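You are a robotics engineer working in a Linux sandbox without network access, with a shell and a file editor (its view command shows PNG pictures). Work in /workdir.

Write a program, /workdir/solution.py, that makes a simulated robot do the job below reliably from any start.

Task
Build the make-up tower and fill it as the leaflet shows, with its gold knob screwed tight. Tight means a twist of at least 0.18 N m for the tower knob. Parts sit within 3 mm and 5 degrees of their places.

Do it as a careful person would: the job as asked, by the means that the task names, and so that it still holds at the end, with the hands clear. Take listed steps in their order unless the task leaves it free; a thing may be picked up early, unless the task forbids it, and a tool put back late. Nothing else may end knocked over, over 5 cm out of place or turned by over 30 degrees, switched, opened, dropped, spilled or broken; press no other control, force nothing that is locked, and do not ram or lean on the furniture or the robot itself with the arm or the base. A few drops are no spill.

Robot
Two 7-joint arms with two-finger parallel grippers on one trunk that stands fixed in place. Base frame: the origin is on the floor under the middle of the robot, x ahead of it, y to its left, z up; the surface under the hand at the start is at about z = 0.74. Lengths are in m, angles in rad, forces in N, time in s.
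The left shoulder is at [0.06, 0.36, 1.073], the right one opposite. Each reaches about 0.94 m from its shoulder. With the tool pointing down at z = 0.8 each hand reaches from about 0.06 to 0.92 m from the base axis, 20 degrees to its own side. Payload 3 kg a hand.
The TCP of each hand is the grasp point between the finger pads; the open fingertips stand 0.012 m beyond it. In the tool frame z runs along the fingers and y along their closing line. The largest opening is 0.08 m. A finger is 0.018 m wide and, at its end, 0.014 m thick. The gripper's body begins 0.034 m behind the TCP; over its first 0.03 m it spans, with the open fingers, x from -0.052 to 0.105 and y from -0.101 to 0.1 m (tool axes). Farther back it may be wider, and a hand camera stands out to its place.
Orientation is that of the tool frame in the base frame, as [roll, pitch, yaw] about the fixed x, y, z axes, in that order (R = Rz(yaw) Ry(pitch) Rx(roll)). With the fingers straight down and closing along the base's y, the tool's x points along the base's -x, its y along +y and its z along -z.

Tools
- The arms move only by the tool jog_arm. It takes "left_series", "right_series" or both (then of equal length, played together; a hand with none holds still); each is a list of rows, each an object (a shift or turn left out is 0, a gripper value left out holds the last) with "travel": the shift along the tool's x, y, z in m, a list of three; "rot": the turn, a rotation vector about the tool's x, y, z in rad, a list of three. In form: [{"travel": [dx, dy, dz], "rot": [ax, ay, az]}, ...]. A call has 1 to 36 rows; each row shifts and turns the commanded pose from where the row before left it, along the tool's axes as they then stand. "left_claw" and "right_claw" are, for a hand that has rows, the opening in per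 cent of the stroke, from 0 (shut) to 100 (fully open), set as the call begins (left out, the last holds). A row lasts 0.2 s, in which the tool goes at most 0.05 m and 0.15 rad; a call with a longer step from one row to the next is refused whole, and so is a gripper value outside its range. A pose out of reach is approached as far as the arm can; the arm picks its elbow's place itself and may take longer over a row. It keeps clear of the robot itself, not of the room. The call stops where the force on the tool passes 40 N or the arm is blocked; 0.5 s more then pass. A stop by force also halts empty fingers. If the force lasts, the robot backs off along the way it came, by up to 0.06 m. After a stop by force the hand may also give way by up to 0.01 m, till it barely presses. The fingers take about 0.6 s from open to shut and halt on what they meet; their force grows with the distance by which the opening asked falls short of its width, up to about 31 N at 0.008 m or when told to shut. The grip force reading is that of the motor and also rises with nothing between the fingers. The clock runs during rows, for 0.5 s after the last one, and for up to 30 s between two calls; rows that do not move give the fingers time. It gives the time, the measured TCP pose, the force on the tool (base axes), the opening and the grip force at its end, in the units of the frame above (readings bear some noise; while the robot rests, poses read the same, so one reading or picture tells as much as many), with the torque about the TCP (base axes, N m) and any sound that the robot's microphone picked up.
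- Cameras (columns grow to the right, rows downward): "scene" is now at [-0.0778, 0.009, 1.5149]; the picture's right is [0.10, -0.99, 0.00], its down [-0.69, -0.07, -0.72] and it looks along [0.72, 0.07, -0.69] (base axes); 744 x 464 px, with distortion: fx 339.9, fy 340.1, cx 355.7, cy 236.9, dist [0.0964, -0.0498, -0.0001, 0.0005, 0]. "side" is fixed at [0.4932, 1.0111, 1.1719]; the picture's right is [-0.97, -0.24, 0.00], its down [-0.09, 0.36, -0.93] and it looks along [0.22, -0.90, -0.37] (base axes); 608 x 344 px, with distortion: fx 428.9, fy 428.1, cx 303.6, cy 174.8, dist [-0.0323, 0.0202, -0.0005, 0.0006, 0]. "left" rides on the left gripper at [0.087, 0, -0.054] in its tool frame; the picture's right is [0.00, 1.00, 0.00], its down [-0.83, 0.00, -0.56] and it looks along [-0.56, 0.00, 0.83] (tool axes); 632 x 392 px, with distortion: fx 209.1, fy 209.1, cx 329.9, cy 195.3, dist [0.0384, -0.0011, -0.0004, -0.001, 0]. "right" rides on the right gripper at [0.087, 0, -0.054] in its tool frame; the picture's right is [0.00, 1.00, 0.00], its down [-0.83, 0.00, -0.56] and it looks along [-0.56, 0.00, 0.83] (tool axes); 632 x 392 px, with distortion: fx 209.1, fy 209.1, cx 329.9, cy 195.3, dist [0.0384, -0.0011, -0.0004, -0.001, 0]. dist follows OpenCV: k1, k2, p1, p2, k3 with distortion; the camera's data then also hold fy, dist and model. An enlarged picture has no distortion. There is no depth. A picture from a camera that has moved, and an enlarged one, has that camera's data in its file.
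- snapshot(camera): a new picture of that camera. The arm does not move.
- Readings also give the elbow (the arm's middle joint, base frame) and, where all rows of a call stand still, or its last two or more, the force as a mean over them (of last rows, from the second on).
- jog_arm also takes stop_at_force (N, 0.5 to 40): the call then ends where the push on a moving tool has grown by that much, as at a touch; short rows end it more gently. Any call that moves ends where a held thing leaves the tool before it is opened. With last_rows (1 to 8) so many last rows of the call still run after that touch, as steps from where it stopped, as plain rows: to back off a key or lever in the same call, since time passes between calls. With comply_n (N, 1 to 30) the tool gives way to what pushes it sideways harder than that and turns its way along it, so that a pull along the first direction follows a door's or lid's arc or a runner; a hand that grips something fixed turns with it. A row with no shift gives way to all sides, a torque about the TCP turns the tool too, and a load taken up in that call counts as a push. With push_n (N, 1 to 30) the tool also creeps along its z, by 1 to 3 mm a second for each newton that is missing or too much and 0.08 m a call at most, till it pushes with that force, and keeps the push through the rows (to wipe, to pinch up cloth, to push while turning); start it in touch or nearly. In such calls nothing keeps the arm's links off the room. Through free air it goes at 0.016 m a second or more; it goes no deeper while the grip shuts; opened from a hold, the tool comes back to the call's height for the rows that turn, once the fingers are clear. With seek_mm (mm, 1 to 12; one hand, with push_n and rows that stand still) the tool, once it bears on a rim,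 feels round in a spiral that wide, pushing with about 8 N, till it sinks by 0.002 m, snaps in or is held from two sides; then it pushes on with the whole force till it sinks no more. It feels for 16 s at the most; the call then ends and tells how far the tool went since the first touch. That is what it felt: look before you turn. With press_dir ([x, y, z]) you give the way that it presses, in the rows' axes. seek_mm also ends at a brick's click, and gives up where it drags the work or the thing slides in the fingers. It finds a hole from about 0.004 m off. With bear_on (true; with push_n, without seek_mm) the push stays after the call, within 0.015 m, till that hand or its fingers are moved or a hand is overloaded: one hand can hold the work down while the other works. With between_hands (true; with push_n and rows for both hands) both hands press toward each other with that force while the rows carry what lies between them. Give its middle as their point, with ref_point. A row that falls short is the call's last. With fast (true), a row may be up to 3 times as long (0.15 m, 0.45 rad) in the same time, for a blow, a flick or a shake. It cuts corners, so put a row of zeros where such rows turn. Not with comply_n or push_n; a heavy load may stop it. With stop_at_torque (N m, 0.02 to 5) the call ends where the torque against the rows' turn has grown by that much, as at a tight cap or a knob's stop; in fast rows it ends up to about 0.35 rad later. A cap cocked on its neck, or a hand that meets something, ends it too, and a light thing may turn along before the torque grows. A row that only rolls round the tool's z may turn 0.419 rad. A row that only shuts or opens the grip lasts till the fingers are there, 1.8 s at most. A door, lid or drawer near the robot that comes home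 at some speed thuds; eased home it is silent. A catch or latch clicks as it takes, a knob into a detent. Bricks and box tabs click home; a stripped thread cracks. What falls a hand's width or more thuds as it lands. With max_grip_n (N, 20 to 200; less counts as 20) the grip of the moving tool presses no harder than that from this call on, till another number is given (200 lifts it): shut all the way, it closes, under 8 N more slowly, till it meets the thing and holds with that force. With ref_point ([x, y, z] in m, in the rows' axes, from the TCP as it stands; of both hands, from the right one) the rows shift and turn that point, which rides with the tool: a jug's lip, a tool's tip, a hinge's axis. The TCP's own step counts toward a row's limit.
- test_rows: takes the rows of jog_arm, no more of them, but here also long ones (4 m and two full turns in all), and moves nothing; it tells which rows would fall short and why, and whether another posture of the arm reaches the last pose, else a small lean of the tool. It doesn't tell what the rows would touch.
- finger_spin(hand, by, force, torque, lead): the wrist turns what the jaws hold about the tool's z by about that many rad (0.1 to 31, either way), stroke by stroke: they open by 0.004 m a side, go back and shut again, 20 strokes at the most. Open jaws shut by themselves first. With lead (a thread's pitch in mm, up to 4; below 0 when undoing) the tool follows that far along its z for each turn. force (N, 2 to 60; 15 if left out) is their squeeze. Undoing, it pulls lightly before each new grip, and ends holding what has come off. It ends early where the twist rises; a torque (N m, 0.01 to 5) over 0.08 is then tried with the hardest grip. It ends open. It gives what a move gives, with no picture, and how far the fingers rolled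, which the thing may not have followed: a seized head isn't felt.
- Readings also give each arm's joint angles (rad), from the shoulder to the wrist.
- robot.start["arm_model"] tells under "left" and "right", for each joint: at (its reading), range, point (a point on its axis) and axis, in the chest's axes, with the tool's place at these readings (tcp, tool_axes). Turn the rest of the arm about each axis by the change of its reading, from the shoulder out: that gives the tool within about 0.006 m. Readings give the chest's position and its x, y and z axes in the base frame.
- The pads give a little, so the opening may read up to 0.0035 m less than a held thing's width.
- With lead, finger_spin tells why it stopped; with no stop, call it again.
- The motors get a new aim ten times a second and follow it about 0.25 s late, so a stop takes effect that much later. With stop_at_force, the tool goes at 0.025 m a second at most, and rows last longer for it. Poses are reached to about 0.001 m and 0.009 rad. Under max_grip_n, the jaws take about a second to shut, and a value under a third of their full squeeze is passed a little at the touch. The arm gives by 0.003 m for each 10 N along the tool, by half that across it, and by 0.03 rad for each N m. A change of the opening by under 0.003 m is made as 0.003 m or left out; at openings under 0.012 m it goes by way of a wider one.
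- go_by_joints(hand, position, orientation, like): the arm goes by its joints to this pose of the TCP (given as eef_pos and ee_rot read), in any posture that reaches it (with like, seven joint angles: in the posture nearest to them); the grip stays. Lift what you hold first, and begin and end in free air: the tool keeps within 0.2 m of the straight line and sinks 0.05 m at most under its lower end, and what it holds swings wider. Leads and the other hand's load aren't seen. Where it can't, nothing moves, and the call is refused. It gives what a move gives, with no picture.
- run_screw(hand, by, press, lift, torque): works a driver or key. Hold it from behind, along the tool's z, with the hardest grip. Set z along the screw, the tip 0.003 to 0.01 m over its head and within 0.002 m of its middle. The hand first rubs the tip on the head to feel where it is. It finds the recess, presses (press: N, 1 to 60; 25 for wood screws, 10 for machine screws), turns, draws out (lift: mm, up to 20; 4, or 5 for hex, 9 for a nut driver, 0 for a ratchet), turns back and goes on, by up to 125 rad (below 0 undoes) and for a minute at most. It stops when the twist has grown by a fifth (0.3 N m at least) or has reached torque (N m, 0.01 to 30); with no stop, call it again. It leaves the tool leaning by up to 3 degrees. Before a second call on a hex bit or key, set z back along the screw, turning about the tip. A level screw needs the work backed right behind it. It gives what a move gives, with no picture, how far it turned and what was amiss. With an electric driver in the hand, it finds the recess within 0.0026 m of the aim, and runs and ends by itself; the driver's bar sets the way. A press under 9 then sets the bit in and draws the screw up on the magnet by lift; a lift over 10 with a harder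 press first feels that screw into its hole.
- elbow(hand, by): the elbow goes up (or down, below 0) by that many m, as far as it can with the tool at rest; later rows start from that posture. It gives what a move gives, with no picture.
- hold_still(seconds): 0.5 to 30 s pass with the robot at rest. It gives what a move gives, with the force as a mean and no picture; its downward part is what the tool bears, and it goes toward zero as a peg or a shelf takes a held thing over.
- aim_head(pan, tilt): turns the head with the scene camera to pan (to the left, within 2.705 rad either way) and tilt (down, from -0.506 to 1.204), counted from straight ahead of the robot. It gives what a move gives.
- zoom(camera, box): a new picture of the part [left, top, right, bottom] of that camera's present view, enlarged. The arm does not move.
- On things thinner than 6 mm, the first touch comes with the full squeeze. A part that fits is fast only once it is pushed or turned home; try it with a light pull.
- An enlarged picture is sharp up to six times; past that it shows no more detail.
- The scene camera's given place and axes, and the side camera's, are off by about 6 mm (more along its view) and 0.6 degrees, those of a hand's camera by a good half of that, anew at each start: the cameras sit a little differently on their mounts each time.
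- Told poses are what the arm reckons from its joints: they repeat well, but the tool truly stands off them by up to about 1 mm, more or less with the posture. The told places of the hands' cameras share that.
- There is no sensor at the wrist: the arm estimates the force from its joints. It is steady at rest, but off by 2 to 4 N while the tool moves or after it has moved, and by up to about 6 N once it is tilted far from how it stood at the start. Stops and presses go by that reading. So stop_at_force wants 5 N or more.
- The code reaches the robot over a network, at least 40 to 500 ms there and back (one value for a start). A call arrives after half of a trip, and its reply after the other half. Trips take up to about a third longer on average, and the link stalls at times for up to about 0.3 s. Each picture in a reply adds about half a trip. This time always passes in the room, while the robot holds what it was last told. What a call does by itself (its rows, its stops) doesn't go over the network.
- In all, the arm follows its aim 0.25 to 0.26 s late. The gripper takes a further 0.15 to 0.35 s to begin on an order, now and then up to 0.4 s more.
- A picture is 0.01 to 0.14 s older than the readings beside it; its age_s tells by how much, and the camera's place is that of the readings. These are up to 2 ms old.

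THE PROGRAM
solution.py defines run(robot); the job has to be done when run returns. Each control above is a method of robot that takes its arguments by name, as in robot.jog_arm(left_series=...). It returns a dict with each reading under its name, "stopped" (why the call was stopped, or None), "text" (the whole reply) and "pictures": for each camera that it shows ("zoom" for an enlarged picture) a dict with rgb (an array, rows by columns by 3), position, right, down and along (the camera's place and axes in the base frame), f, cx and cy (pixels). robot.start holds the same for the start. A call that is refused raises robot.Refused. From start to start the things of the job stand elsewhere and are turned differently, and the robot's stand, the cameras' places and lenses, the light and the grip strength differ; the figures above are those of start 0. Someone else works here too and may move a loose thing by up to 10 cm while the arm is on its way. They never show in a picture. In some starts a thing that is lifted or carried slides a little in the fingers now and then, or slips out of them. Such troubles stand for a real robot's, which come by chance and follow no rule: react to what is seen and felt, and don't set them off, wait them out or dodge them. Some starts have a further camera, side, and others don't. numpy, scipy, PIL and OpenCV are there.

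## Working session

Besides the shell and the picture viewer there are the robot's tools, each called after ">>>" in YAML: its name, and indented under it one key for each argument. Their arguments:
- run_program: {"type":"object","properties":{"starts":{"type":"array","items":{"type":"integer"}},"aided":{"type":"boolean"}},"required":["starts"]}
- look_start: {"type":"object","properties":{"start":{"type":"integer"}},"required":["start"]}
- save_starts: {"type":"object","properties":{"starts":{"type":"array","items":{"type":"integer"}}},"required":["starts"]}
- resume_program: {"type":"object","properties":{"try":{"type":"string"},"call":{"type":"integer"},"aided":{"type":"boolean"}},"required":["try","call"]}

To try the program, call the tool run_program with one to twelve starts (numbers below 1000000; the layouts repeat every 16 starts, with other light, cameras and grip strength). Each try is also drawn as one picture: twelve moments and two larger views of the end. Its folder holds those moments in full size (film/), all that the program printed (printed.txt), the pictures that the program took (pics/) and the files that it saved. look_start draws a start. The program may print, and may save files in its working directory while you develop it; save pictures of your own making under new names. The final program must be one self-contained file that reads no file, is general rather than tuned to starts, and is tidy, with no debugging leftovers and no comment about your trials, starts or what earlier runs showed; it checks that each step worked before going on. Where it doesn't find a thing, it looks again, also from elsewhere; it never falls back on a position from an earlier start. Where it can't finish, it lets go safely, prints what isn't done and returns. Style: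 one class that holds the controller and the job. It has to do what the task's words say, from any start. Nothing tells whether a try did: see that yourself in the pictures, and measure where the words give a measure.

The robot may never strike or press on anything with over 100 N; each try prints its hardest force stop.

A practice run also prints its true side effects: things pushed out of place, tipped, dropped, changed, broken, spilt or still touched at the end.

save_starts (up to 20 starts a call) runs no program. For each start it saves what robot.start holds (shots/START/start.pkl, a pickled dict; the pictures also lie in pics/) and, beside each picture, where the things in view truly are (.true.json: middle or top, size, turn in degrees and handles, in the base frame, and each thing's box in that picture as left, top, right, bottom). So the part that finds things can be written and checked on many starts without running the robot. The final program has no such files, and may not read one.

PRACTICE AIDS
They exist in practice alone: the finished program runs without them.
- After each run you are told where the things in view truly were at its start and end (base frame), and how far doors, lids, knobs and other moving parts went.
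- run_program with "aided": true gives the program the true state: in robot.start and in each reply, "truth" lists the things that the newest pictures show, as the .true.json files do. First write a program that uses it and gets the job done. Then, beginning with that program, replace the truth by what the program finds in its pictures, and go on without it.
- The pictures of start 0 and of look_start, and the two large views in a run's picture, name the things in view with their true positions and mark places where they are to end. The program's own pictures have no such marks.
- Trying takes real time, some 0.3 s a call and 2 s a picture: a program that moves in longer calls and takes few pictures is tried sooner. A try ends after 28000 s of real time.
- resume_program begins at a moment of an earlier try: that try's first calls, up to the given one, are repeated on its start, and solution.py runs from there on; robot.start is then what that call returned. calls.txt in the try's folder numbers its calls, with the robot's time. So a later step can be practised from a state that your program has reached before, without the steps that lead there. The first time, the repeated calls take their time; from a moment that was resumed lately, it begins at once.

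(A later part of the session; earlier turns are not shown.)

```bash
cd /workdir && cat src/c_room.py
```

```text
# ------------------------------------------------------------------ room for the hands

FINGERS_DOWN = np.diag([-1.0, 1.0, -1.0])
FOREIGN_HEIGHT = 300.0
ROW_SHIFT, ROW_TURN = 45.0, 0.135
LEAST_SPARE_REACH = 8.0


def tool_axes(yaw, tilt=0.0):
    """Fingers down and closing along the level direction yaw + 90 degrees, then tilted about that."""
    return about_z(yaw) @ rotation_of([0, -tilt, 0]) @ FINGERS_DOWN


def wrist_of(hand, tool):
    """The wrist's middle, and the direction from there out to the tool's axis."""
    on_axis = tool[:3, 3] - 207 * tool[:3, 2]
    outward = on_axis - hand.shoulder
    outward = outward - (outward @ tool[:3, 2]) * tool[:3, 2]
    outward /= np.linalg.norm(outward)
    return on_axis - 88 * outward, outward


def spare_reach(hand, tool):
    return 717 - np.linalg.norm(wrist_of(hand, tool)[0] - hand.shoulder)


def within_reach(hand, tool):
    """The pose, drawn in toward the shoulder as far as it takes to reach it."""
    inward = (hand.shoulder - tool[:3, 3]) * [1, 1, 0]
    for _ in range(3):
        tool = shifted(tool, inward / np.linalg.norm(inward) * max(0, LEAST_SPARE_REACH - spare_reach(hand, tool)))
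    return tool


def wrist_roll(hand, tool):
    """The last joint's angle from the middle of its range, anticlockwise as seen from above."""
    outward = wrist_of(hand, tool)[1] @ tool[:3, :3]
    return wrap(np.arctan2(-outward[1], -outward[0]) + hand.side * QUARTER / 2)


def wound_heading(hand, tool):
    """The tool's heading, counted on so that the wrist's stop never lies between two such headings."""
    x, y, _ = tool[:3, 3] - hand.shoulder
    near = np.arctan2(y, x) + wrist_roll(hand, tool) - hand.side * QUARTER / 2
    return near + wrap(heading(tool) - near)


def between(hand, start, goal, shares):
    """Poses on the straight way from one tool pose to another."""
    first, last = wound_heading(hand, start), wound_heading(hand, goal)
    upright = about_z(-first) @ start[:3, :3]
    tipping = vector_of(upright.T @ about_z(-last) @ goal[:3, :3])
    return [pose_of(start[:3, 3] + share * (goal[:3, 3] - start[:3, 3]),
                    about_z(first + share * (last - first)) @ upright @ rotation_of(share * tipping)) for share in shares]


def rows_needed(hand, start, goal, row_shift=ROW_SHIFT):
    first, last = wound_heading(hand, start), wound_heading(hand, goal)
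    tipping = np.linalg.norm(vector_of(start[:3, :3].T @ about_z(first - last) @ goal[:3, :3]))
    return max(distance(start, goal) / row_shift, (abs(last - first) + tipping) / ROW_TURN)


def paced(hand, way, row_shift=ROW_SHIFT):
    """The poses, a row apart, in which the tool follows a way with a gentle start and stop."""
    marks = np.cumsum([0] + [rows_needed(hand, *leg, row_shift) + 1e-9 for leg in zip(way, way[1:])])
    count = 1 if marks[-1] < 0.4 else int(np.ceil(marks[-1])) + 2
    speeds = np.minimum(1, np.minimum(1 + np.arange(count), count - np.arange(count)) / 2.5)
    places = np.interp(np.cumsum(speeds) / speeds.sum() * marks[-1], marks, np.arange(len(way)))
    legs = np.minimum(places.astype(int), len(way) - 2)
    return [between(hand, way[leg], way[leg + 1], [place - leg])[0] for place, leg in zip(places, legs)]


def box_points(xs, ys, zs, step):
    axes = [np.linspace(low, high, 1 + int(np.ceil(abs(high - low) / step))) for low, high in (xs, ys, zs)]
    points = lattice(*axes)
    return points[((points == points.min(0)) | (points == points.max(0))).any(1)]


def hand_points(gap, step=5.0):
    """Points on the outside of a hand with its camera, in the tool frame."""
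    fingers = [box_points((-width, width), (side * gap / 2, side * (gap / 2 + depth)), zs, step)
               for side in (-1, 1) for width, depth, zs in ((9, 14, (-8, 12)), (10.5, 21, (-20, -8)), (10.5, 27, (-34, -20)))]
    body = [box_points(*box, 2 * step) for box in (
        ((-22, 22), (-102, 102), (-48, -34)), ((-30, 30), (-106, 106), (-100, -48)), ((-53, -22), (-45, 45), (-70, -44)),
        ((45, 70), (-30, 30), (-70, -43)), ((70, 106), (-30, 30), (-90, -49)))]
    flange = box_points((-45, 45), (-45, 45), (-190, -110), 5 * step)
    return np.vstack([*fingers, *body, flange])


def arm_points(hand, tool, points):
    """A hand's points in the base frame, with the underside of its wrist."""
    wrist = wrist_of(hand, tool)[0]
    return np.vstack([apply(tool, points), wrist + lattice((-50, 0, 50), (-50, 0, 50), [-65])])


def uprights(things):
    """The things as upright walls: rows of the two ends on the table, the half thickness and the top."""
    rows = []
    for thing in things:
        for solid in thing.model.solids:
            top = apply(thing.pose, corners(solid))[:, 2].max()
            if solid.round and solid.hole > 50:
                rim = apply(thing.pose, np.c_[polar((solid.radius + solid.hole) / 2, np.linspace(0, TURN, 21)), np.full(21, solid.z1)])
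                rows += [[*first[:2], *second[:2], 3.5, max(first[2], second[2])] for first, second in zip(rim, rim[1:])]
            elif solid.round:
                ends = apply(thing.pose, np.array([[*solid.at, solid.z0], [*solid.at, solid.z1]]))
                rows.append([*ends[0, :2], *ends[1, :2], solid.radius, top])
            else:
                middle = apply(thing.pose, solid.axes @ (solid.low + solid.high) / 2)[:2]
                halves = (thing.pose[:3, :3] @ solid.axes * (solid.high - solid.low) / 2).T[:, :2]
                longest, across, _ = sorted(halves, key=np.linalg.norm, reverse=True)
                strips = cell_centres(-1, 1, 10 / max(np.linalg.norm(across), 5))
                for centre in middle + strips[:, None] * across:
                    rows.append([*(centre - longest), *(centre + longest), np.linalg.norm(across) / len(strips), top])
    return np.array(rows).reshape(-1, 6)


def foreign_uprights(cells):
    """The outline of whatever else stands on the table, as tall posts."""
    outlines = cv2.findContours(cells.astype(np.uint8), cv2.RETR_EXTERNAL, cv2.CHAIN_APPROX_NONE)[0]
    spots = [MAP_CELLS.reshape(*MAP_SHAPE, 3)[row, column, :2] for outline in outlines for column, row in outline[::3, 0]]
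    return np.array([[*spot, *spot, 10, TABLE_Z + FOREIGN_HEIGHT] for spot in spots]).reshape(-1, 6)


def beyond_table_ends(table):
    """The cells to the left and right of the table, where a wall or furniture may stand."""
    near = cv2.dilate(table.astype(np.uint8), np.ones((21, 21), np.uint8)).astype(bool)
    return ~near & (np.abs(MAP_CELLS[:, 1]) > 600).reshape(MAP_SHAPE)


def sideways_gaps(points, walls):
    """The level distance from each point to each wall."""
    span = walls[:, 2:4] - walls[:, :2]
    x, y = points[:, :1] - walls[:, 0], points[:, 1:2] - walls[:, 1]
    along = np.clip((x * span[:, 0] + y * span[:, 1]) / ((span ** 2).sum(1) + 1e-9), 0, 1)
    return np.hypot(x - along * span[:, 0], y - along * span[:, 1]) - walls[:, 4]


def walls_near(points, walls, margin):
    middle = (points.min(0) + points.max(0))[None] / 2
    return walls[sideways_gaps(middle, walls)[0] < np.linalg.norm((points - middle)[:, :2], axis=1).max() + margin]


def clearance(points, walls, most=15.0):
    """How far the points are from the walls, here and all the way straight up."""
    walls = walls_near(points, walls[walls[:, 5] > points[:, 2].min() - most], most)
    if not len(walls):
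        return most
    points = points[points[:, 2] < walls[:, 5].max() + most]
    beside, above = sideways_gaps(points, walls), points[:, 2:] - walls[:, 5]
    return np.where((beside > 0) & (above > 0), np.hypot(beside, above), np.maximum(beside, above)).min(initial=most)


def lift_needed(points, walls, floor, margin=14.0):
    """How far the points must rise to pass over the walls and to stay above the floor."""
    walls = walls_near(points, walls, margin)
    rise = (walls[:, 5] + margin - points[:, 2:])[sideways_gaps(points, walls) < margin]
    return rise.max(initial=floor - points[:, 2].min())


def awkwardness(hand, tool, points, walls):
    """What a pose costs a hand in room, reach and roll; infinite where it cannot be taken."""
    spare = min(spare_reach(hand, tool), spare_reach(hand, shifted(tool, UP * max(30, 900 - tool[2, 3]))))
    roll = abs(wrist_roll(hand, tool))
    if spare < LEAST_SPARE_REACH or roll > 2.6:
        return np.inf
    points = arm_points(hand, tool, points)
    behind_fingers = (points - tool[:3, 3]) @ tool[:3, 2] < -30
    room = min(clearance(points, walls), points[behind_fingers, 2].min() - TABLE_Z)
    if room < 2.5 or points[:, 2].min() < TABLE_Z - 1:
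        return np.inf
    return (15 - room) / 4 + max(0, 40 - spare) / 15 + 0.15 * roll ** 2


def arch_over(heights):
    """The lowest curve without dips that passes over evenly spaced heights."""
    arch = np.array(heights, float)
    for first in range(len(arch)):
        for last in range(first + 2, len(arch)):
            arch[first:last + 1] = np.maximum(arch[first:last + 1], np.linspace(heights[first], heights[last], last - first + 1))
    return arch


def way_over(hand, goal, points, walls, floor):
    """Tool poses from above the hand's aim to above the goal that keep in reach and the points over the walls."""
    way = between(hand, hand.aim, goal, np.linspace(0, 1, 2 + int(2 * rows_needed(hand, hand.aim, goal))))
    for _ in range(4):
        heights = [pose[2, 3] + max(0, lift_needed(arm_points(hand, pose, points), walls, floor)) for pose in way]
        way = [shifted(pose, UP * (height - pose[2, 3])) for pose, height in zip(way, arch_over(heights))]
        if all(spare_reach(hand, pose) > LEAST_SPARE_REACH - 4 for pose in way[1:]):
            break
        way[1:] = [within_reach(hand, pose) for pose in way[1:]]
    return way


# ------------------------------------------------------------------ the leaflet

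def step_of(kind, parent, places, depth, hover=None, beyond=4.0, proud=2.0):
    """Parts of this kind go to the places on the parent and slide home by depth. They are lined up at the
    height hover and pushed toward a point beyond their place, and may then stand proud of it by so much."""
    return Record(kind=kind, parent=parent, places=places, depth=depth, hover=hover or depth + 3, beyond=beyond, proud=proud)


STEPS = [
    step_of('pot', 'base', [pose_of((*at, 12)) for at in RINGS], 7),
    step_of('divider', 'base', [pose_of((*polar(65.9, turn), 12), about_z(turn)) for turn in AXES], 10.3, hover=21),
    step_of('column', 'base', [pose_of((0, 0, 12))], 22),
    step_of('large tier', 'base', [pose_of((0, 0, 82))], 18),
    step_of('bottle', 'large tier', [pose_of((*at, 5.3)) for at in RINGS], 10.5, beyond=1.5),
    step_of('small tier', 'large tier', [pose_of((0, 0, 62))], 42),
    step_of('knob', 'large tier', [pose_of((0, 0, 92))], 11, beyond=1, proud=13),
    step_of('lipstick', 'small tier', [pose_of((*at, 5)) for at in CUPS], 11, beyond=1.5),
]
COUNTS = {'base': 1, 'large tier': 1, 'small tier': 1, 'rack': 1, 'divider': 4, 'column': 1, 'pot': 4,
          'lipstick': 4, 'bottle': 4, 'knob': 1}


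def hold_of(height, width, flat=None, at=(0, 0), squeeze=200):
    """Where a part is gripped: how high on it, the width and place of what the fingers close on,
    the axis across its faces if that is flat, and the hardest squeeze that it bears, in N."""
    return Record(height=height, width=width, flat=flat, at=at, squeeze=squeeze, opening=max(width + 9, 16),
                  points=hand_points(max(width + 9, 16)))


# Holds of standing parts; the height is that of the fingertips.
HOLDS = {'base': hold_of(21.8, 16, 'y'), 'pot': hold_of(20, 43, squeeze=20), 'divider': hold_of(24, 4, 'y'),
         'column': hold_of(49, 32), 'large tier': hold_of(65, 16, 'y'), 'bottle': hold_of(38.5, 16, squeeze=28),
         'small tier': hold_of(16.8, 30), 'knob': hold_of(3, 29), 'lipstick': hold_of(47.5, 20, squeeze=28)}
# Holds off the middle, by which a part that stands too far away is fetched nearer.
FETCHING_HOLDS = {'small tier': hold_of(6.5, 26, at=CUPS[0]), 'large tier': hold_of(7.5, 33.4, at=RINGS[0])}
# Holds of fallen parts; the height is that at which the pads touch.
FALLEN_HOLDS = {
    'base': [hold_of(29, 16, axis) for axis in 'xy'],
    'pot': [hold_of(height, 43, squeeze=20) for height in (10, 20, 32)] + [hold_of(20, 40, 'z', squeeze=20)],
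    'divider': [hold_of(height, 70, 'x') for height in (8, 20, 32)] + [hold_of(height, 4, 'y') for height in (10, 35)],
    'column': [hold_of(height, 32) for height in (15, 35, 58)],
    'large tier': [hold_of(77, 16, axis) for axis in 'xy'],
    'bottle': [hold_of(height, width, squeeze=28) for height, width in ((10, 27), (22, 27), (32, 27), (48, 16))] + [hold_of(27, 54, 'z', squeeze=28)],
    'small tier': [hold_of(25, 30)],
    'knob': [hold_of(height, 29) for height in (5, 10, 15)] + [hold_of(11, 22, 'z')],
    'lipstick': [hold_of(height, 20, squeeze=28) for height in (12, 34, 54)] + [hold_of(34, 68, 'z', squeeze=28)],
}
LYING_COST = 25
TILTS = [0, 0.2, -0.2, 0.4, -0.4, 0.6, -0.6, 0.8, -0.8, 1.0, -1.0]

# How far a fit may shift and turn a part, in mm and rad.
STANDING = (6, 6, 0.3, 0.001, 0.001, 0.15)
STANDING_HIGH = (6, 6, 0.5, 0.002, 0.002, 0.1)
STANDING_STILL = (1, 1, 0.2, 0.001, 0.001, 0.01)
TWISTED = (3, 3, 0.5, 0.003, 0.003, 0.05)
SEATED = (1, 1, 0.5, 0.01, 0.01, 0.05)
HELD = (0.1, 0.1, 2, 0.003, 0.03, 0.02)


def make_thing(kind, pose):
    return Record(kind=kind, model=MODELS[kind], pose=pose, parent=None)


def on_table(pose):
    """A pose stood upright on the table."""
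    return pose_of((*pose[:2, 3], TABLE_Z), about_z(heading(pose)))


def stances_of(shape):
    """The upright poses at the table's origin in which a part is looked for."""
    lopsided = shape.period > QUARTER or shape is MODELS['small tier']
    return [pose_of(UP * TABLE_Z, about_z(turn)) for turn in (cell_centres(0, shape.period, 0.3) if lopsided else [0])]


def has_fallen(thing):
    return lean(thing.pose) > 0.1


def shows_turn(thing):
    """Whether a turn about the vertical changes how a thing looks."""
    return thing.model.period > 0 or np.sin(lean(thing.pose)) > 0.3


def shows_edge_only(thing, hold):
    """Whether the camera of a hand that takes this hold sees a thing edge on."""
    return thing.kind == 'divider' and hold.flat == 'y'


def sits_at(thing, place):
    """Whether a part is where it belongs, and upright and turned as it should be."""
    turn = wrap(heading(thing.pose) - heading(place), thing.model.period) if thing.model.period else 0
    return distance(thing.pose, place) < 3 and lean(thing.pose) < 0.07 and abs(turn) < 0.085


def grips_of(shape, hold, tilt):
    """The different tool poses, in the part's frame, in which the fingers can close on a hold with this tilt."""
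    height = hold.height + 12 * np.cos(tilt) + 9 * abs(np.sin(tilt))
    span = 0.1 if hold.flat or not shape.period else TURN if any(hold.at) else shape.period
    grips = [pose_of((*hold.at, height), tool_axes(yaw, tilt)) for yaw in np.arange(0, span - 0.01, TURN / 24)]
    walls = uprights([Record(model=shape, pose=np.eye(4))])
    return [grip for grip in grips if clearance(apply(grip, hold.points), walls) > 0.3]


def centred(hold, grip):
    """A part's pose in the tool frame once the fingers have closed on it and lined it up."""
    at, closing = np.array([*hold.at, hold.height]), grip[1, :3]
    lined_up = np.round(closing) if hold.flat else closing * [1, 1, 0]
    rotation = grip[:3, :3] @ rotation_of(np.cross(lined_up, closing))
    return pose_of(apply(grip, at) * [1, 0, 1] - rotation @ at, rotation)


def turns_of(shape):
    """The turns about its own axis after which a part fits its place again."""
    return [pose_of(rotation=about_z(turn)) for turn in np.arange(0, TURN - 0.01, shape.period or TURN / 24)]


def standing_options(thing, goals, fetching):
    """The ways to take a standing part to one of the goals. Each has a cost, a hold, a grip, and the
    part's alike poses to choose from where it is taken and where it is put."""
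    turns = turns_of(thing.model)
    takes, puts = [thing.pose @ turn for turn in turns], [goal @ turn for goal in goals for turn in turns]
    holds = [(HOLDS[thing.kind], 0)] + [(hold, 6) for kind, hold in FETCHING_HOLDS.items() if fetching and kind == thing.kind]
    return [Record(cost=cost + 8 * abs(tilt), hold=hold, grip=grip, takes=takes, puts=puts)
            for (hold, cost), tilt in product(holds, TILTS if fetching or thing.kind != 'knob' else [0])
            for grip in grips_of(thing.model, hold, tilt)]


def closing_lines(thing, hold):
    """The nearly level directions along which the fingers can close on a hold of a fallen part."""
    axis = thing.pose[:3, 'xyz'.index(hold.flat or 'z')]
    if hold.flat:
        lines = [axis, -axis]
    else:
        across = np.cross(axis, UP + [1e-6, 0, 0])
        lines = [rotation_of(turn * axis) @ across / np.linalg.norm(across) for turn in np.arange(0, TURN, TURN / 12)]
    return [closing for closing in lines if abs(closing[2]) < (0.6 if hold.flat else 0.3)]


def fallen_grips(thing, hold):
    """Tool poses in the frame of a fallen part, each with a cost. The part may lie off the pads'
    middle, toward their lowest corner, so that the fingers keep above what it lies on."""
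    outside = np.vstack([thing.model.hull, thing.model.skin[:, :3]])
    for closing, tilt in product(closing_lines(thing, hold), np.arange(-1.1, 1.11, 0.1)):
        yaw, roll = np.arctan2(-closing[0], closing[1]), np.arcsin(closing[2])
        axes = about_z(yaw) @ rotation_of([roll, 0, 0]) @ tool_axes(0, tilt)
        corner = np.array([9 * np.clip(3 * tilt, -1, 1), 0, 12])
        for share in (0, 0.3, 0.55, 0.87) if hold.width == 70 else (0, 0.3, 0.55):
            grip = inverse(thing.pose) @ pose_of(apply(thing.pose, UP * hold.height) - axes @ (share * corner), axes)
            x, y, z = apply(inverse(grip), outside).T
            if z.min() > -31 and np.abs(y[(np.abs(x) < 10) & (z < 13)]).max(initial=0) < hold.width / 2 + 1:
                yield 2 * share + 4 * tilt ** 2 + abs(hold.height - thing.model.centre[2]) / 60, grip


def settings_down(thing, hold, grip, spots):
    """The ways to set a part down on one of the spots with this grip, as a cost and the part's poses: upright;
    or leaning, if it is squat enough to settle; or else lying with its top toward the robot, to be stood up later."""
    leans = [(0, 0)] + [(side * 0.3, 3) for side in (-1, 1) if thing.kind in ('pot', 'knob')]
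    if thing.model.radius < 40 and hold.flat != 'y':
        leans += [(side * (QUARTER + off), LYING_COST + 5 * abs(off)) for side in (-1, 1) for off in (0, -0.3, 0.3)]
    upright = np.arctan2(-grip[2, 0], -grip[2, 2])
    for tilt, cost in [(0, LYING_COST)] if hold.flat == 'z' else [(wrap(upright + angle), cost) for angle, cost in leans]:
        rotation = tool_axes(0, tilt) @ grip[:3, :3].T
        stance = pose_of((*-(rotation @ thing.model.centre)[:2], -(thing.model.hull @ rotation[2]).min()), rotation)
        if abs(tilt) < 1.15 and apply(stance @ grip, hold.points)[:, 2].min() > 0:
            stances = [pose_of(rotation=about_z(turn)) @ stance for turn in np.arange(0, TURN, TURN / 16)]
            yield cost + 4 * tilt ** 2, [spot @ stance for spot in spots for stance in stances if cost < LYING_COST or stance[0, 2] < -0.7]


def fallen_options(thing, spots):
    """The ways to take a fallen part and set it down on one of the spots, the cheapest first."""
    options = [Record(cost=cost + extra, hold=hold, grip=grip, takes=[thing.pose], puts=puts)
               for hold in FALLEN_HOLDS[thing.kind] for cost, grip in fallen_grips(thing, hold)
               for extra, puts in settings_down(thing, hold, grip, spots)]
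    return sorted(options, key=lambda option: option.cost)
```

```bash
cd /workdir && sed -n 1,400p src/d_job.py
```

```text
# ------------------------------------------------------------------ the job

ROWS_PER_CALL = 36
FULL_OPENING = 80.0
ARM_PLAY = np.array([0.4, 0.4, 0.5, 0.005, 0.005, 0.005])
PAD_BOX = (180, 220, 480, 380)
OVERVIEW_BOXES = [(0, 62, 350, 278), (282, 62, 632, 278)]
SEARCH_AREA = ((500, 1030), (-720, 780))

# Poses of the left hand as x, y, z and yaw; the right hand's are their mirror images.
PARKED = (440, 380, 1150, 0)
LOOKOUTS = [(580, 300, 1120, 0), (730, 200, 1080, -QUARTER), (720, 160, 1080, -3.0), (680, 450, 1080, 0)]
# The sides from which a camera is shown a thing: yaw, tilt, greatest distance from the shoulder,
# height over the thing's foot, and how far the hand stands back if the thing is tall.
SIDES = [(0, 0.3, 700, 180, 130), (0, 0, 760, 150, 0), (-QUARTER, 0, 770, 150, 130), (-3.1, -0.35, 800, 160, 130)]

KNOB_PITCH = 1.25
KNOB_TORQUE = 0.3
MOST_SETBACKS_IN_A_ROW = 10


class Setback(Exception):
    """A step did not work out; the job goes on from a new look at the table."""


class TowerBuilder:
    """Holds the robot, what is known of the table, and the steps of the job."""

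    def __init__(self, robot):
        self.robot = robot
        self.hands = [Record(name=name, side=side, part=None, hold=None, grip=None, offset=np.zeros(3), calibrated=False)
                      for name, side in (('left', 1), ('right', -1))]
        self.note(robot.start)
        for hand in self.hands:
            hand.aim = hand.tool
            hand.lens = lens = robot.start['pictures'][hand.name]
            axes = Rotation.from_matrix(np.array([lens['right'], lens['down'], lens['along']]).T).as_matrix()
            hand.mount = hand.told_mount = inverse(hand.tool) @ pose_of(1000 * np.array(lens['position']), axes)
            hand.shoulder = 1000 * np.add(robot.start['chest position'], robot.start['arm_model'][hand.name]['point'][0])
        self.loose, self.tower = [], []
        self.table, self.free_cells, self.foreign = None, None, np.zeros((0, 6))
        self.tried_takes, self.hindrance = [], None
        self.tiers_are_square = False

    # -------------------------------------------------------------- moving

    def note(self, reply):
        self.reply, self.at_rest = reply, False
        for hand in self.hands:
            axes = Rotation.from_euler('xyz', reply[hand.name + '_ee_rot']).as_matrix()
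            hand.tool = pose_of(1000 * np.array(reply[hand.name + '_eef_pos']) - hand.offset, axes)
            hand.gap, hand.elbow = 1000 * reply[hand.name + '_finger_gap'], 1000 * np.array(reply[hand.name + '_elbow'])

    def jog(self, hand, poses, opening=None, **options):
        """Takes the tool through the poses, a row for each. Tells whether nothing stopped it."""
        if opening is not None:
            options[hand.name + '_claw'] = 100 * opening / FULL_OPENING
        for first in range(0, len(poses), ROWS_PER_CALL):
            batch = poses[first:first + ROWS_PER_CALL]
            steps = [inverse(before) @ after for before, after in zip([hand.aim, *batch], batch)]
            rows = [{'travel': (step[:3, 3] / 1000).tolist(), 'rot': vector_of(step[:3, :3]).tolist()} for step in steps]
            self.note(self.robot.jog_arm(**{hand.name + '_series': rows}, **options))
            DEV.jog(self, hand, batch[-1], len(rows), options)  #DEV
            self.hindrance = self.reply['stopped'] or ('out of reach' if 'out of reach' in self.reply['text'] else None)
            hand.aim = hand.tool if self.hindrance else batch[-1]
            self.check_hold()
            if self.hindrance:
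                return False
        return True

    def check_hold(self):
        for hand in self.hands:
            if hand.part and (hand.gap < hand.hold.width - 4.5 or hand.gap < 1.5 or 'left the tool' in (self.reply['stopped'] or '')):
                part, hand.part = hand.part, None
                raise Setback(f'the {part.kind} has slipped out of the fingers')

    def move(self, hand, waypoints, row_shift=ROW_SHIFT, **options):
        """Goes straight from waypoint to waypoint, slowing down at each."""
        poses = [hand.aim]
        for waypoint in waypoints:
            poses += paced(hand, [poses[-1], waypoint], row_shift)
        return self.jog(hand, poses[1:], **options)

    def set_opening(self, hand, opening, **options):
        self.jog(hand, [hand.aim], opening, **options)

    def rest(self):
        """Lets the arms come to rest, and allows for where they stand off their aims by more than their play."""
        if not self.at_rest:
            self.note(self.robot.hold_still(seconds=0.5))
            self.at_rest = True
            self.check_hold()
            for hand in self.hands:
                error = inverse(hand.aim) @ hand.tool
                error = np.r_[error[:3, 3], vector_of(error[:3, :3])]
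                hand.aim = twisted(hand.aim, error - np.clip(error, -ARM_PLAY, ARM_PLAY))

    def travel(self, hand, goal, opening=None):
        """Goes up and across, over all that is in the way, to the goal or as near above it as is safe."""
        points = [hand_points(gap, 12) for gap in {hand.gap, opening or hand.gap}]
        if hand.part:
            points += [apply(hand.grip, hand.part.model.hull), apply(hand.grip, hand.part.model.skin[:, :3])]
        still_out = [kind for kind in HOLDS if sum(part.kind == kind for part in self.tower) < COUNTS[kind]]
        floor = TABLE_Z + 12 + max((MODELS[kind].height for kind in still_out), default=0)
        way = way_over(hand, goal, np.vstack(points), self.walls(), floor)
        rising = paced(hand, [hand.aim, way[0]], 30) if distance(hand.aim, way[0]) > 1 else []
        if not self.jog(hand, rising + paced(hand, way), opening):
            raise Setback(f'the {hand.name} hand was stopped on its way: {self.hindrance}')
        if distance(hand.tool, way[-1]) > 15 or angle_between(hand.tool, way[-1]) > 0.1:
            raise Setback(f'the {hand.name} hand fell short')
        self.raise_elbow(hand)

    def raise_elbow(self, hand):
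        """Brings back up an elbow that has drifted sideways, where it could meet a wall."""
        x, y, _ = wrist_of(hand, hand.tool)[0] - hand.shoulder
        if abs((hand.elbow - hand.shoulder)[:2] @ [-y, x]) > 60 * np.hypot(x, y):
            DEV.elbow(self, hand, 'before')  #DEV
            self.note(self.robot.elbow(hand=hand.name, by=0.2))
            DEV.elbow(self, hand, 'after')  #DEV

    def lower(self, hand, goal):
        """Goes over the goal and then down to it, feeling for anything in the way."""
        above = shifted(goal, UP * max(0, hand.aim[2, 3] - goal[2, 3]))
        if not self.move(hand, [above, goal], 12, stop_at_force=9):
            raise Setback(f'the {hand.name} hand was stopped on its way down: {self.hindrance}')

    def go_to_station(self, hand, station):
        x, y, z, yaw = station
        goal = pose_of((x, hand.side * y, z), tool_axes(hand.side * yaw))
        if distance(hand.tool, goal) > 20:
            self.travel(hand, goal, None if hand.part else FULL_OPENING)

    def make_way_for(self, hand):
        for other in self.hands:
            if other is not hand:
                self.go_to_station(other, PARKED)

    # -------------------------------------------------------------- looking

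    def zoom(self, hand, box):
        picture = self.robot.zoom(camera=hand.name, box=[float(side) for side in box])['pictures']['zoom']
        return make_view(picture, hand)

    def look(self, hand, points):
        """An enlarged picture of these points."""
        self.rest()
        seen = apply(inverse(hand.tool @ hand.mount), points)
        rays = np.clip(seen[:, :2] / np.maximum(seen[:, 2:], 5), -1.6, 1.6)
        lens = hand.lens
        pixels = rays * (1 + lens['dist'][0] * (rays ** 2).sum(1, keepdims=True)) * lens['f'] + [lens['cx'], lens['cy']]
        size = np.array(lens['rgb'].shape[1::-1])
        low, high = np.clip([pixels.min(0) - 8, pixels.max(0) + 8], 0, size)
        half = np.maximum(high - low, size / 6) / 2
        middle = np.clip((low + high) / 2, half, size - half)
        return self.zoom(hand, [*(middle - half), *(middle + half)])

    def look_at(self, hand, thing):
        return self.look(hand, apply(thing.pose, thing.model.hull))

    def overview(self, lookout):
        """Views of the table from both hands; they take turns at the lookouts that lie close together."""
        views = []
        for hand in self.hands:
            for other in self.hands[::-1] if hand is self.hands[0] else self.hands:
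                self.go_to_station(other, lookout if other is hand or lookout is LOOKOUTS[0] else PARKED)
            self.rest()
            views += [self.zoom(hand, box) for box in OVERVIEW_BOXES]
        return views

    def things(self, but=None):
        return [thing for thing in self.tower + self.loose if thing is not but]

    def in_sight(self, but=None):
        """All things that can hide others, with those in the hands."""
        held = [make_thing(hand.part.kind, hand.tool @ hand.grip) for hand in self.hands if hand.part not in (None, but)]
        return self.things(but) + held

    def walls(self, but=None):
        return np.vstack([uprights(self.things(but)), self.foreign])

    def part(self, kind):
        """The tower's part of this kind."""
        return next(part for part in self.tower if part.kind == kind)

    def move_thing(self, thing, pose):
        """Gives a thing a new pose, along with all that it carries in the tower."""
        motion, moved = pose @ inverse(thing.pose), [thing]
        for part in self.tower:
            if part.parent in moved:
                moved.append(part)
        for part in moved:
            part.pose = motion @ part.pose

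    def refit(self, thing, views, freedom, reaches=(6, 3, 2, 1.2, 0.7, 0.5), turns=(0,)):
        """Fits a thing anew, beginning at each of these turns about its axis."""
        freedom = np.array(freedom) * [1, 1, 1, 1, 1, shows_turn(thing)]
        fit = max((fit_edges(thing.model, thing.pose @ pose_of(rotation=about_z(turn)), views, self.in_sight(thing), freedom, reaches)
                   for turn in turns), key=lambda fit: fit.support)
        DEV.fit(self, 'refit', thing, views, fit)  #DEV
        if fit.support < 0.3 or fit.count < 15:
            raise Setback(f'the {thing.kind} is not where it was')
        self.move_thing(thing, fit.pose)

    def follow_tower(self, guide, goal, view, freedom, reaches=(6, 3, 2, 1.2, 0.7, 0.5)):
        """Fits the tower anew by its guide, unless the held part hides that. Gives where the goal then is."""
        place = inverse(guide.pose) @ goal
        if len(edge_samples(view, guide.model, guide.pose, self.in_sight(guide))[0]) > 60:
            self.refit(guide, [view], freedom, reaches)
        return guide.pose @ place

    def check_surroundings(self, hand, spot):
        """Makes sure that nothing has been moved near the spot."""
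        view = self.look(hand, spot + lattice((-170, 0, 170), (-170, 0, 170), [0]))
        for thing in self.loose:
            if thing.kind != 'rack' and np.linalg.norm((thing.pose[:3, 3] - spot)[:2]) < 240:
                score = colour_match(thing, [view], self.in_sight(thing))
                DEV.around(thing, score)  #DEV
                if score < -0.4 and fit_edges(thing.model, thing.pose, [view], self.in_sight(thing), STANDING_STILL, (2, 1.2)).support < 0.55:
                    raise Setback(f'a {thing.kind} has been moved')

    def circle_round(self, hand, points, tall=False):
        """Views of these points from several sides."""
        self.make_way_for(hand)
        x, y, _ = points.mean(0) - hand.shoulder
        bearing, views = np.arctan2(y, x), []
        for yaw, tilt, farthest, height, back in SIDES:
            spot = [x, y] - polar(back * tall, bearing + hand.side * yaw)
            spot = hand.shoulder[:2] + spot * min(1, farthest / np.linalg.norm(spot))
            self.travel(hand, pose_of((*spot, max(points[:, 2].min(), TABLE_Z) + height), tool_axes(bearing + hand.side * yaw, tilt)))
            views.append(self.look(hand, points))
        return views

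    def distances_from_shoulders(self, spots):
        return np.array([np.linalg.norm((spots - hand.shoulder)[:, :2], axis=1) for hand in self.hands])

    def free_hand_near(self, spot):
        return min(self.hands, key=lambda hand: (hand.part is not None, np.linalg.norm(spot - hand.shoulder)))

    # -------------------------------------------------------------- finding the parts

    def calibrate(self):
        """Finds how the hands' cameras sit on their mounts, from their own pads and from the base."""
        views = self.overview(LOOKOUTS[0])
        for hand in self.hands:
            if not hand.calibrated:
                hand.pads = [self.zoom(hand, PAD_BOX)]
                rough_mount(hand, hand.pads)
                hand.table_colour = table_colour([view for view in views if view.hand is hand])
        shape = MODELS['base']
        places = likely_places(shape, stances_of(shape), SEARCH_AREA, views, self.masks(views), 1)
        if not places:
            raise Setback('the base is not to be seen')
        pose = fit_any_turn(shape, places[0], views, []).pose
        for hand in self.hands:
            if not hand.calibrated:
                views = self.circle_round(hand, apply(pose, shape.hull))
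                fit = fit_mount(hand, hand.pads, views, shape, pose, [], (10, 6, 3, 2, 1.2, 0.7, 0.5, 0.5))
                DEV.say('calibrated', hand.name, fit.support, fit.pose[:3, 3], (inverse(hand.told_mount) @ hand.mount)[:3, 3])  #DEV
                if fit.support < 0.45:
                    raise Setback(f'the {hand.name} camera does not see the base where it was')
                known = any(other.calibrated for other in self.hands) and distance(pose, fit.pose) < 3
                pose = pose_of((*(pose if known else fit.pose)[:2, 3], TABLE_Z), fit.pose[:3, :3])
                hand.calibrated, hand.offset = True, (fit.pose - pose)[:3, 3]
                hand.aim = shifted(hand.aim, -hand.offset)
                self.note(self.reply)

    def survey(self):
        """Finds all the parts, from as many sides as it takes, and maps the table."""
        views = []
        for lookout in LOOKOUTS:
            views += self.overview(lookout)
            remembered, self.loose = self.loose, []
            if self.tower:
                self.find_tower(views)
            self.find_standing(views, remembered)
            DEV.survey(self, views)  #DEV
            if not any(self.missing(kind) for kind in HOLDS):
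                break
        if self.table is None:
            self.map_out(views)
        for kind in HOLDS:
            if self.missing(kind):
                self.find_fallen(kind, views)
        self.map_out(views)

    def map_out(self, views):
        self.table, foreign = map_table(views, self.things())
        self.free_cells = self.table & ~foreign
        self.foreign = foreign_uprights(foreign | beyond_table_ends(self.table))
        DEV.map(self, self.table, foreign)  #DEV

    def missing(self, kind):
        """How many parts of a kind are not accounted for."""
        return COUNTS[kind] - sum(thing.kind == kind for thing in self.in_sight())

    def find_tower(self, views):
        """Follows the tower if it has been moved."""
        base = self.tower[0]
        shape = assembly([(part.model, inverse(base.pose) @ part.pose) for part in self.tower])
        known, fit = (fit_edges(shape, base.pose, views, [], ON_TABLE, reaches) for reaches in ((1.2,), (3, 2, 1.2, 0.7)))
        if fit.support < 0.5:
            masks = [explained(view, []) for view in views]
            places = likely_places(shape, [pose_of(UP * TABLE_Z, base.pose[:3, :3])], SEARCH_AREA, views, masks, 1)
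            fit = max((fit_any_turn(shape, pose, views, []) for pose in [base.pose, *places]), key=lambda fit: fit.support)
        DEV.lines.append(f'tower {known.support:.2f} {fit.support:.2f} {distance(fit.pose, base.pose):.1f}')  #DEV
        if fit.support > known.support + 0.1 and (distance(fit.pose, base.pose) > 4 or angle_between(fit.pose, base.pose) > 0.05):
            self.move_thing(base, on_table(fit.pose))

    def find_standing(self, views, remembered):
        """Finds the parts that stand on the table or in the rack."""
        for kind in COUNTS:
            shape = self.rack_as_left(remembered) if kind == 'rack' else MODELS[kind]
            if kind == 'divider':
                self.adopt_racked(views)
            if self.missing(kind):
                places = likely_places(shape, stances_of(shape), SEARCH_AREA, views, self.masks(views), self.missing(kind) + 3)
                known = [thing.pose for thing in remembered if thing.kind == kind and not has_fallen(thing)]
                self.adopt(kind, shape, places + [on_table(pose) if pose[2, 3] < TABLE_Z + 5 else pose for pose in known], views)

    def find_fallen(self, kind, views):
        """Looks closely at the spots, on the table or on other things, where the views show a kind's paints."""
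        shape, walls = MODELS[kind], uprights(self.things())
        cells = MAP_CELLS[self.table.ravel() & (self.distances_from_shoulders(MAP_CELLS).min(0) < 920)]
        tops = np.full(len(cells), TABLE_Z)
        for wall in walls:
            tops = np.maximum(tops, wall[5] * (sideways_gaps(cells, wall[None])[:, 0] < 25))
        points = np.vstack([cells[tops + shape.height / 2 + 12 > TABLE_Z + z] + UP * z for z in np.arange(3, 250, 7.0)])
        for spot in likely_spots(shape, points, views, self.masks(views), self.missing(kind) + 3):
            if self.missing(kind):
                reach = np.hypot(shape.radius, shape.height / 2) + 20
                self.foreign = np.vstack([self.foreign, [*spot[:2], *spot[:2], reach, spot[2] + shape.height]])
                close = self.circle_round(self.free_hand_near(spot), spot + lattice(*[(-reach, reach)] * 3) * [1, 1, 0.5])
                fit = fit_any_attitude(shape, spot, close, self.masks(close), self.in_sight())
                DEV.fallen(self, kind, spot, close, fit)  #DEV
                if is_convincing(fit):
                    self.loose.append(make_thing(kind, fit.pose))

    @staticmethod
    def rack_as_left(things):
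        """The model of the rack with the dividers that it held among these things."""
        racks, dividers = ([thing.pose for thing in things if thing.kind == kind] for kind in ('rack', 'divider'))
        return loaded_rack([place for place in RACK_PLACES
                            if not racks or any(distance(racks[0] @ pose_of(place), pose) < 10 for pose in dividers)])

    def masks(self, views, more=()):
        """The pixels that tell nothing about a further part."""
        return [explained(view, [*self.in_sight(), *more]) for view in views]

    def adopt(self, kind, shape, poses, views):
        """Takes those of the poses at which the views bear a missing part out, the best first."""
        fits = [fit_any_turn(shape, pose, views, self.in_sight()) for pose in poses if self.has_room(shape, pose)]
        while fits and self.missing(kind):
            masks = self.masks(views)
            for fit in fits:
                fit.colour = colour_score(shape, fit.pose, views, masks)
            DEV.adopt(kind, fits, list(filter(is_convincing, fits)), self.missing(kind) == 1)  #DEV
            fits = sorted(filter(is_convincing, fits), key=lambda fit: fit.colour + fit.support)
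            if fits:
                self.loose.append(make_thing(kind, fits.pop().pose))
            fits = [fit for fit in fits if self.has_room(shape, fit.pose)]

    def adopt_racked(self, views):
        """Takes the dividers that the views show in the rack."""
        dividers = [make_thing('divider', rack.pose @ pose_of(place)) for rack in self.loose if rack.kind == 'rack' for place in RACK_PLACES]
        scores = [colour_score(divider.model, divider.pose, views, self.masks(views, dividers[:i] + dividers[i + 1:]))
                  for i, divider in enumerate(dividers)]
        DEV.lines.append('div' + str(np.round(scores, 2)))  #DEV
        self.loose += [dividers[i] for i in np.argsort(scores)[::-1][:self.missing('divider')] if scores[i] > 0.08]

    def has_room(self, shape, pose):
        core = apply(pose, shape.centre + 0.6 * (shape.hull - shape.centre))
        return clearance(np.vstack([core, apply(pose, shape.centre)]), uprights(self.things())) > 0

    # -------------------------------------------------------------- choosing grips and places

    def plan(self, thing, goals, fetching=False, ignored=()):
        """The hand, the grip and the poses in which a thing is best taken and put at one of the goals."""
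        walls = np.vstack([uprights([other for other in self.things(thing) if other not in ignored]), self.foreign])
        options = fallen_options(thing, goals) if has_fallen(thing) else standing_options(thing, goals, fetching)
        best = Record(cost=np.inf)
        for option, hand in product(options, self.hands):
            cost, chosen = option.cost, []
            for poses in (option.takes, option.puts):
                if poses and cost < best.cost:
                    tools = [pose @ option.grip for pose in poses]
                    costs = [awkwardness(hand, tool, option.hold.points, walls) + self.distaste(hand, tool) for tool in tools]
                    cost, chosen = cost + min(costs), chosen + [poses[np.argmin(costs)]]
            if option.puts and cost < best.cost:
                best = Record(cost=cost, thing=thing, hand=hand, hold=option.hold, grip=option.grip, take=chosen[0], put=chosen[1])
        return best

    def distaste(self, hand, tool):
        """A cost for each time that a pose like this has been tried in vain."""
        return sum(3 for other, tried in self.tried_takes if other is hand and distance(tool, tried) < 20 and angle_between(tool, tried) < 0.3)

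    def in_the_way_of(self, thing, goals):
        """The loose parts that keep the hands from taking a thing to one of the goals."""
        movable = [other for other in self.loose if other is not thing and other.kind not in ('rack', 'divider')]
```

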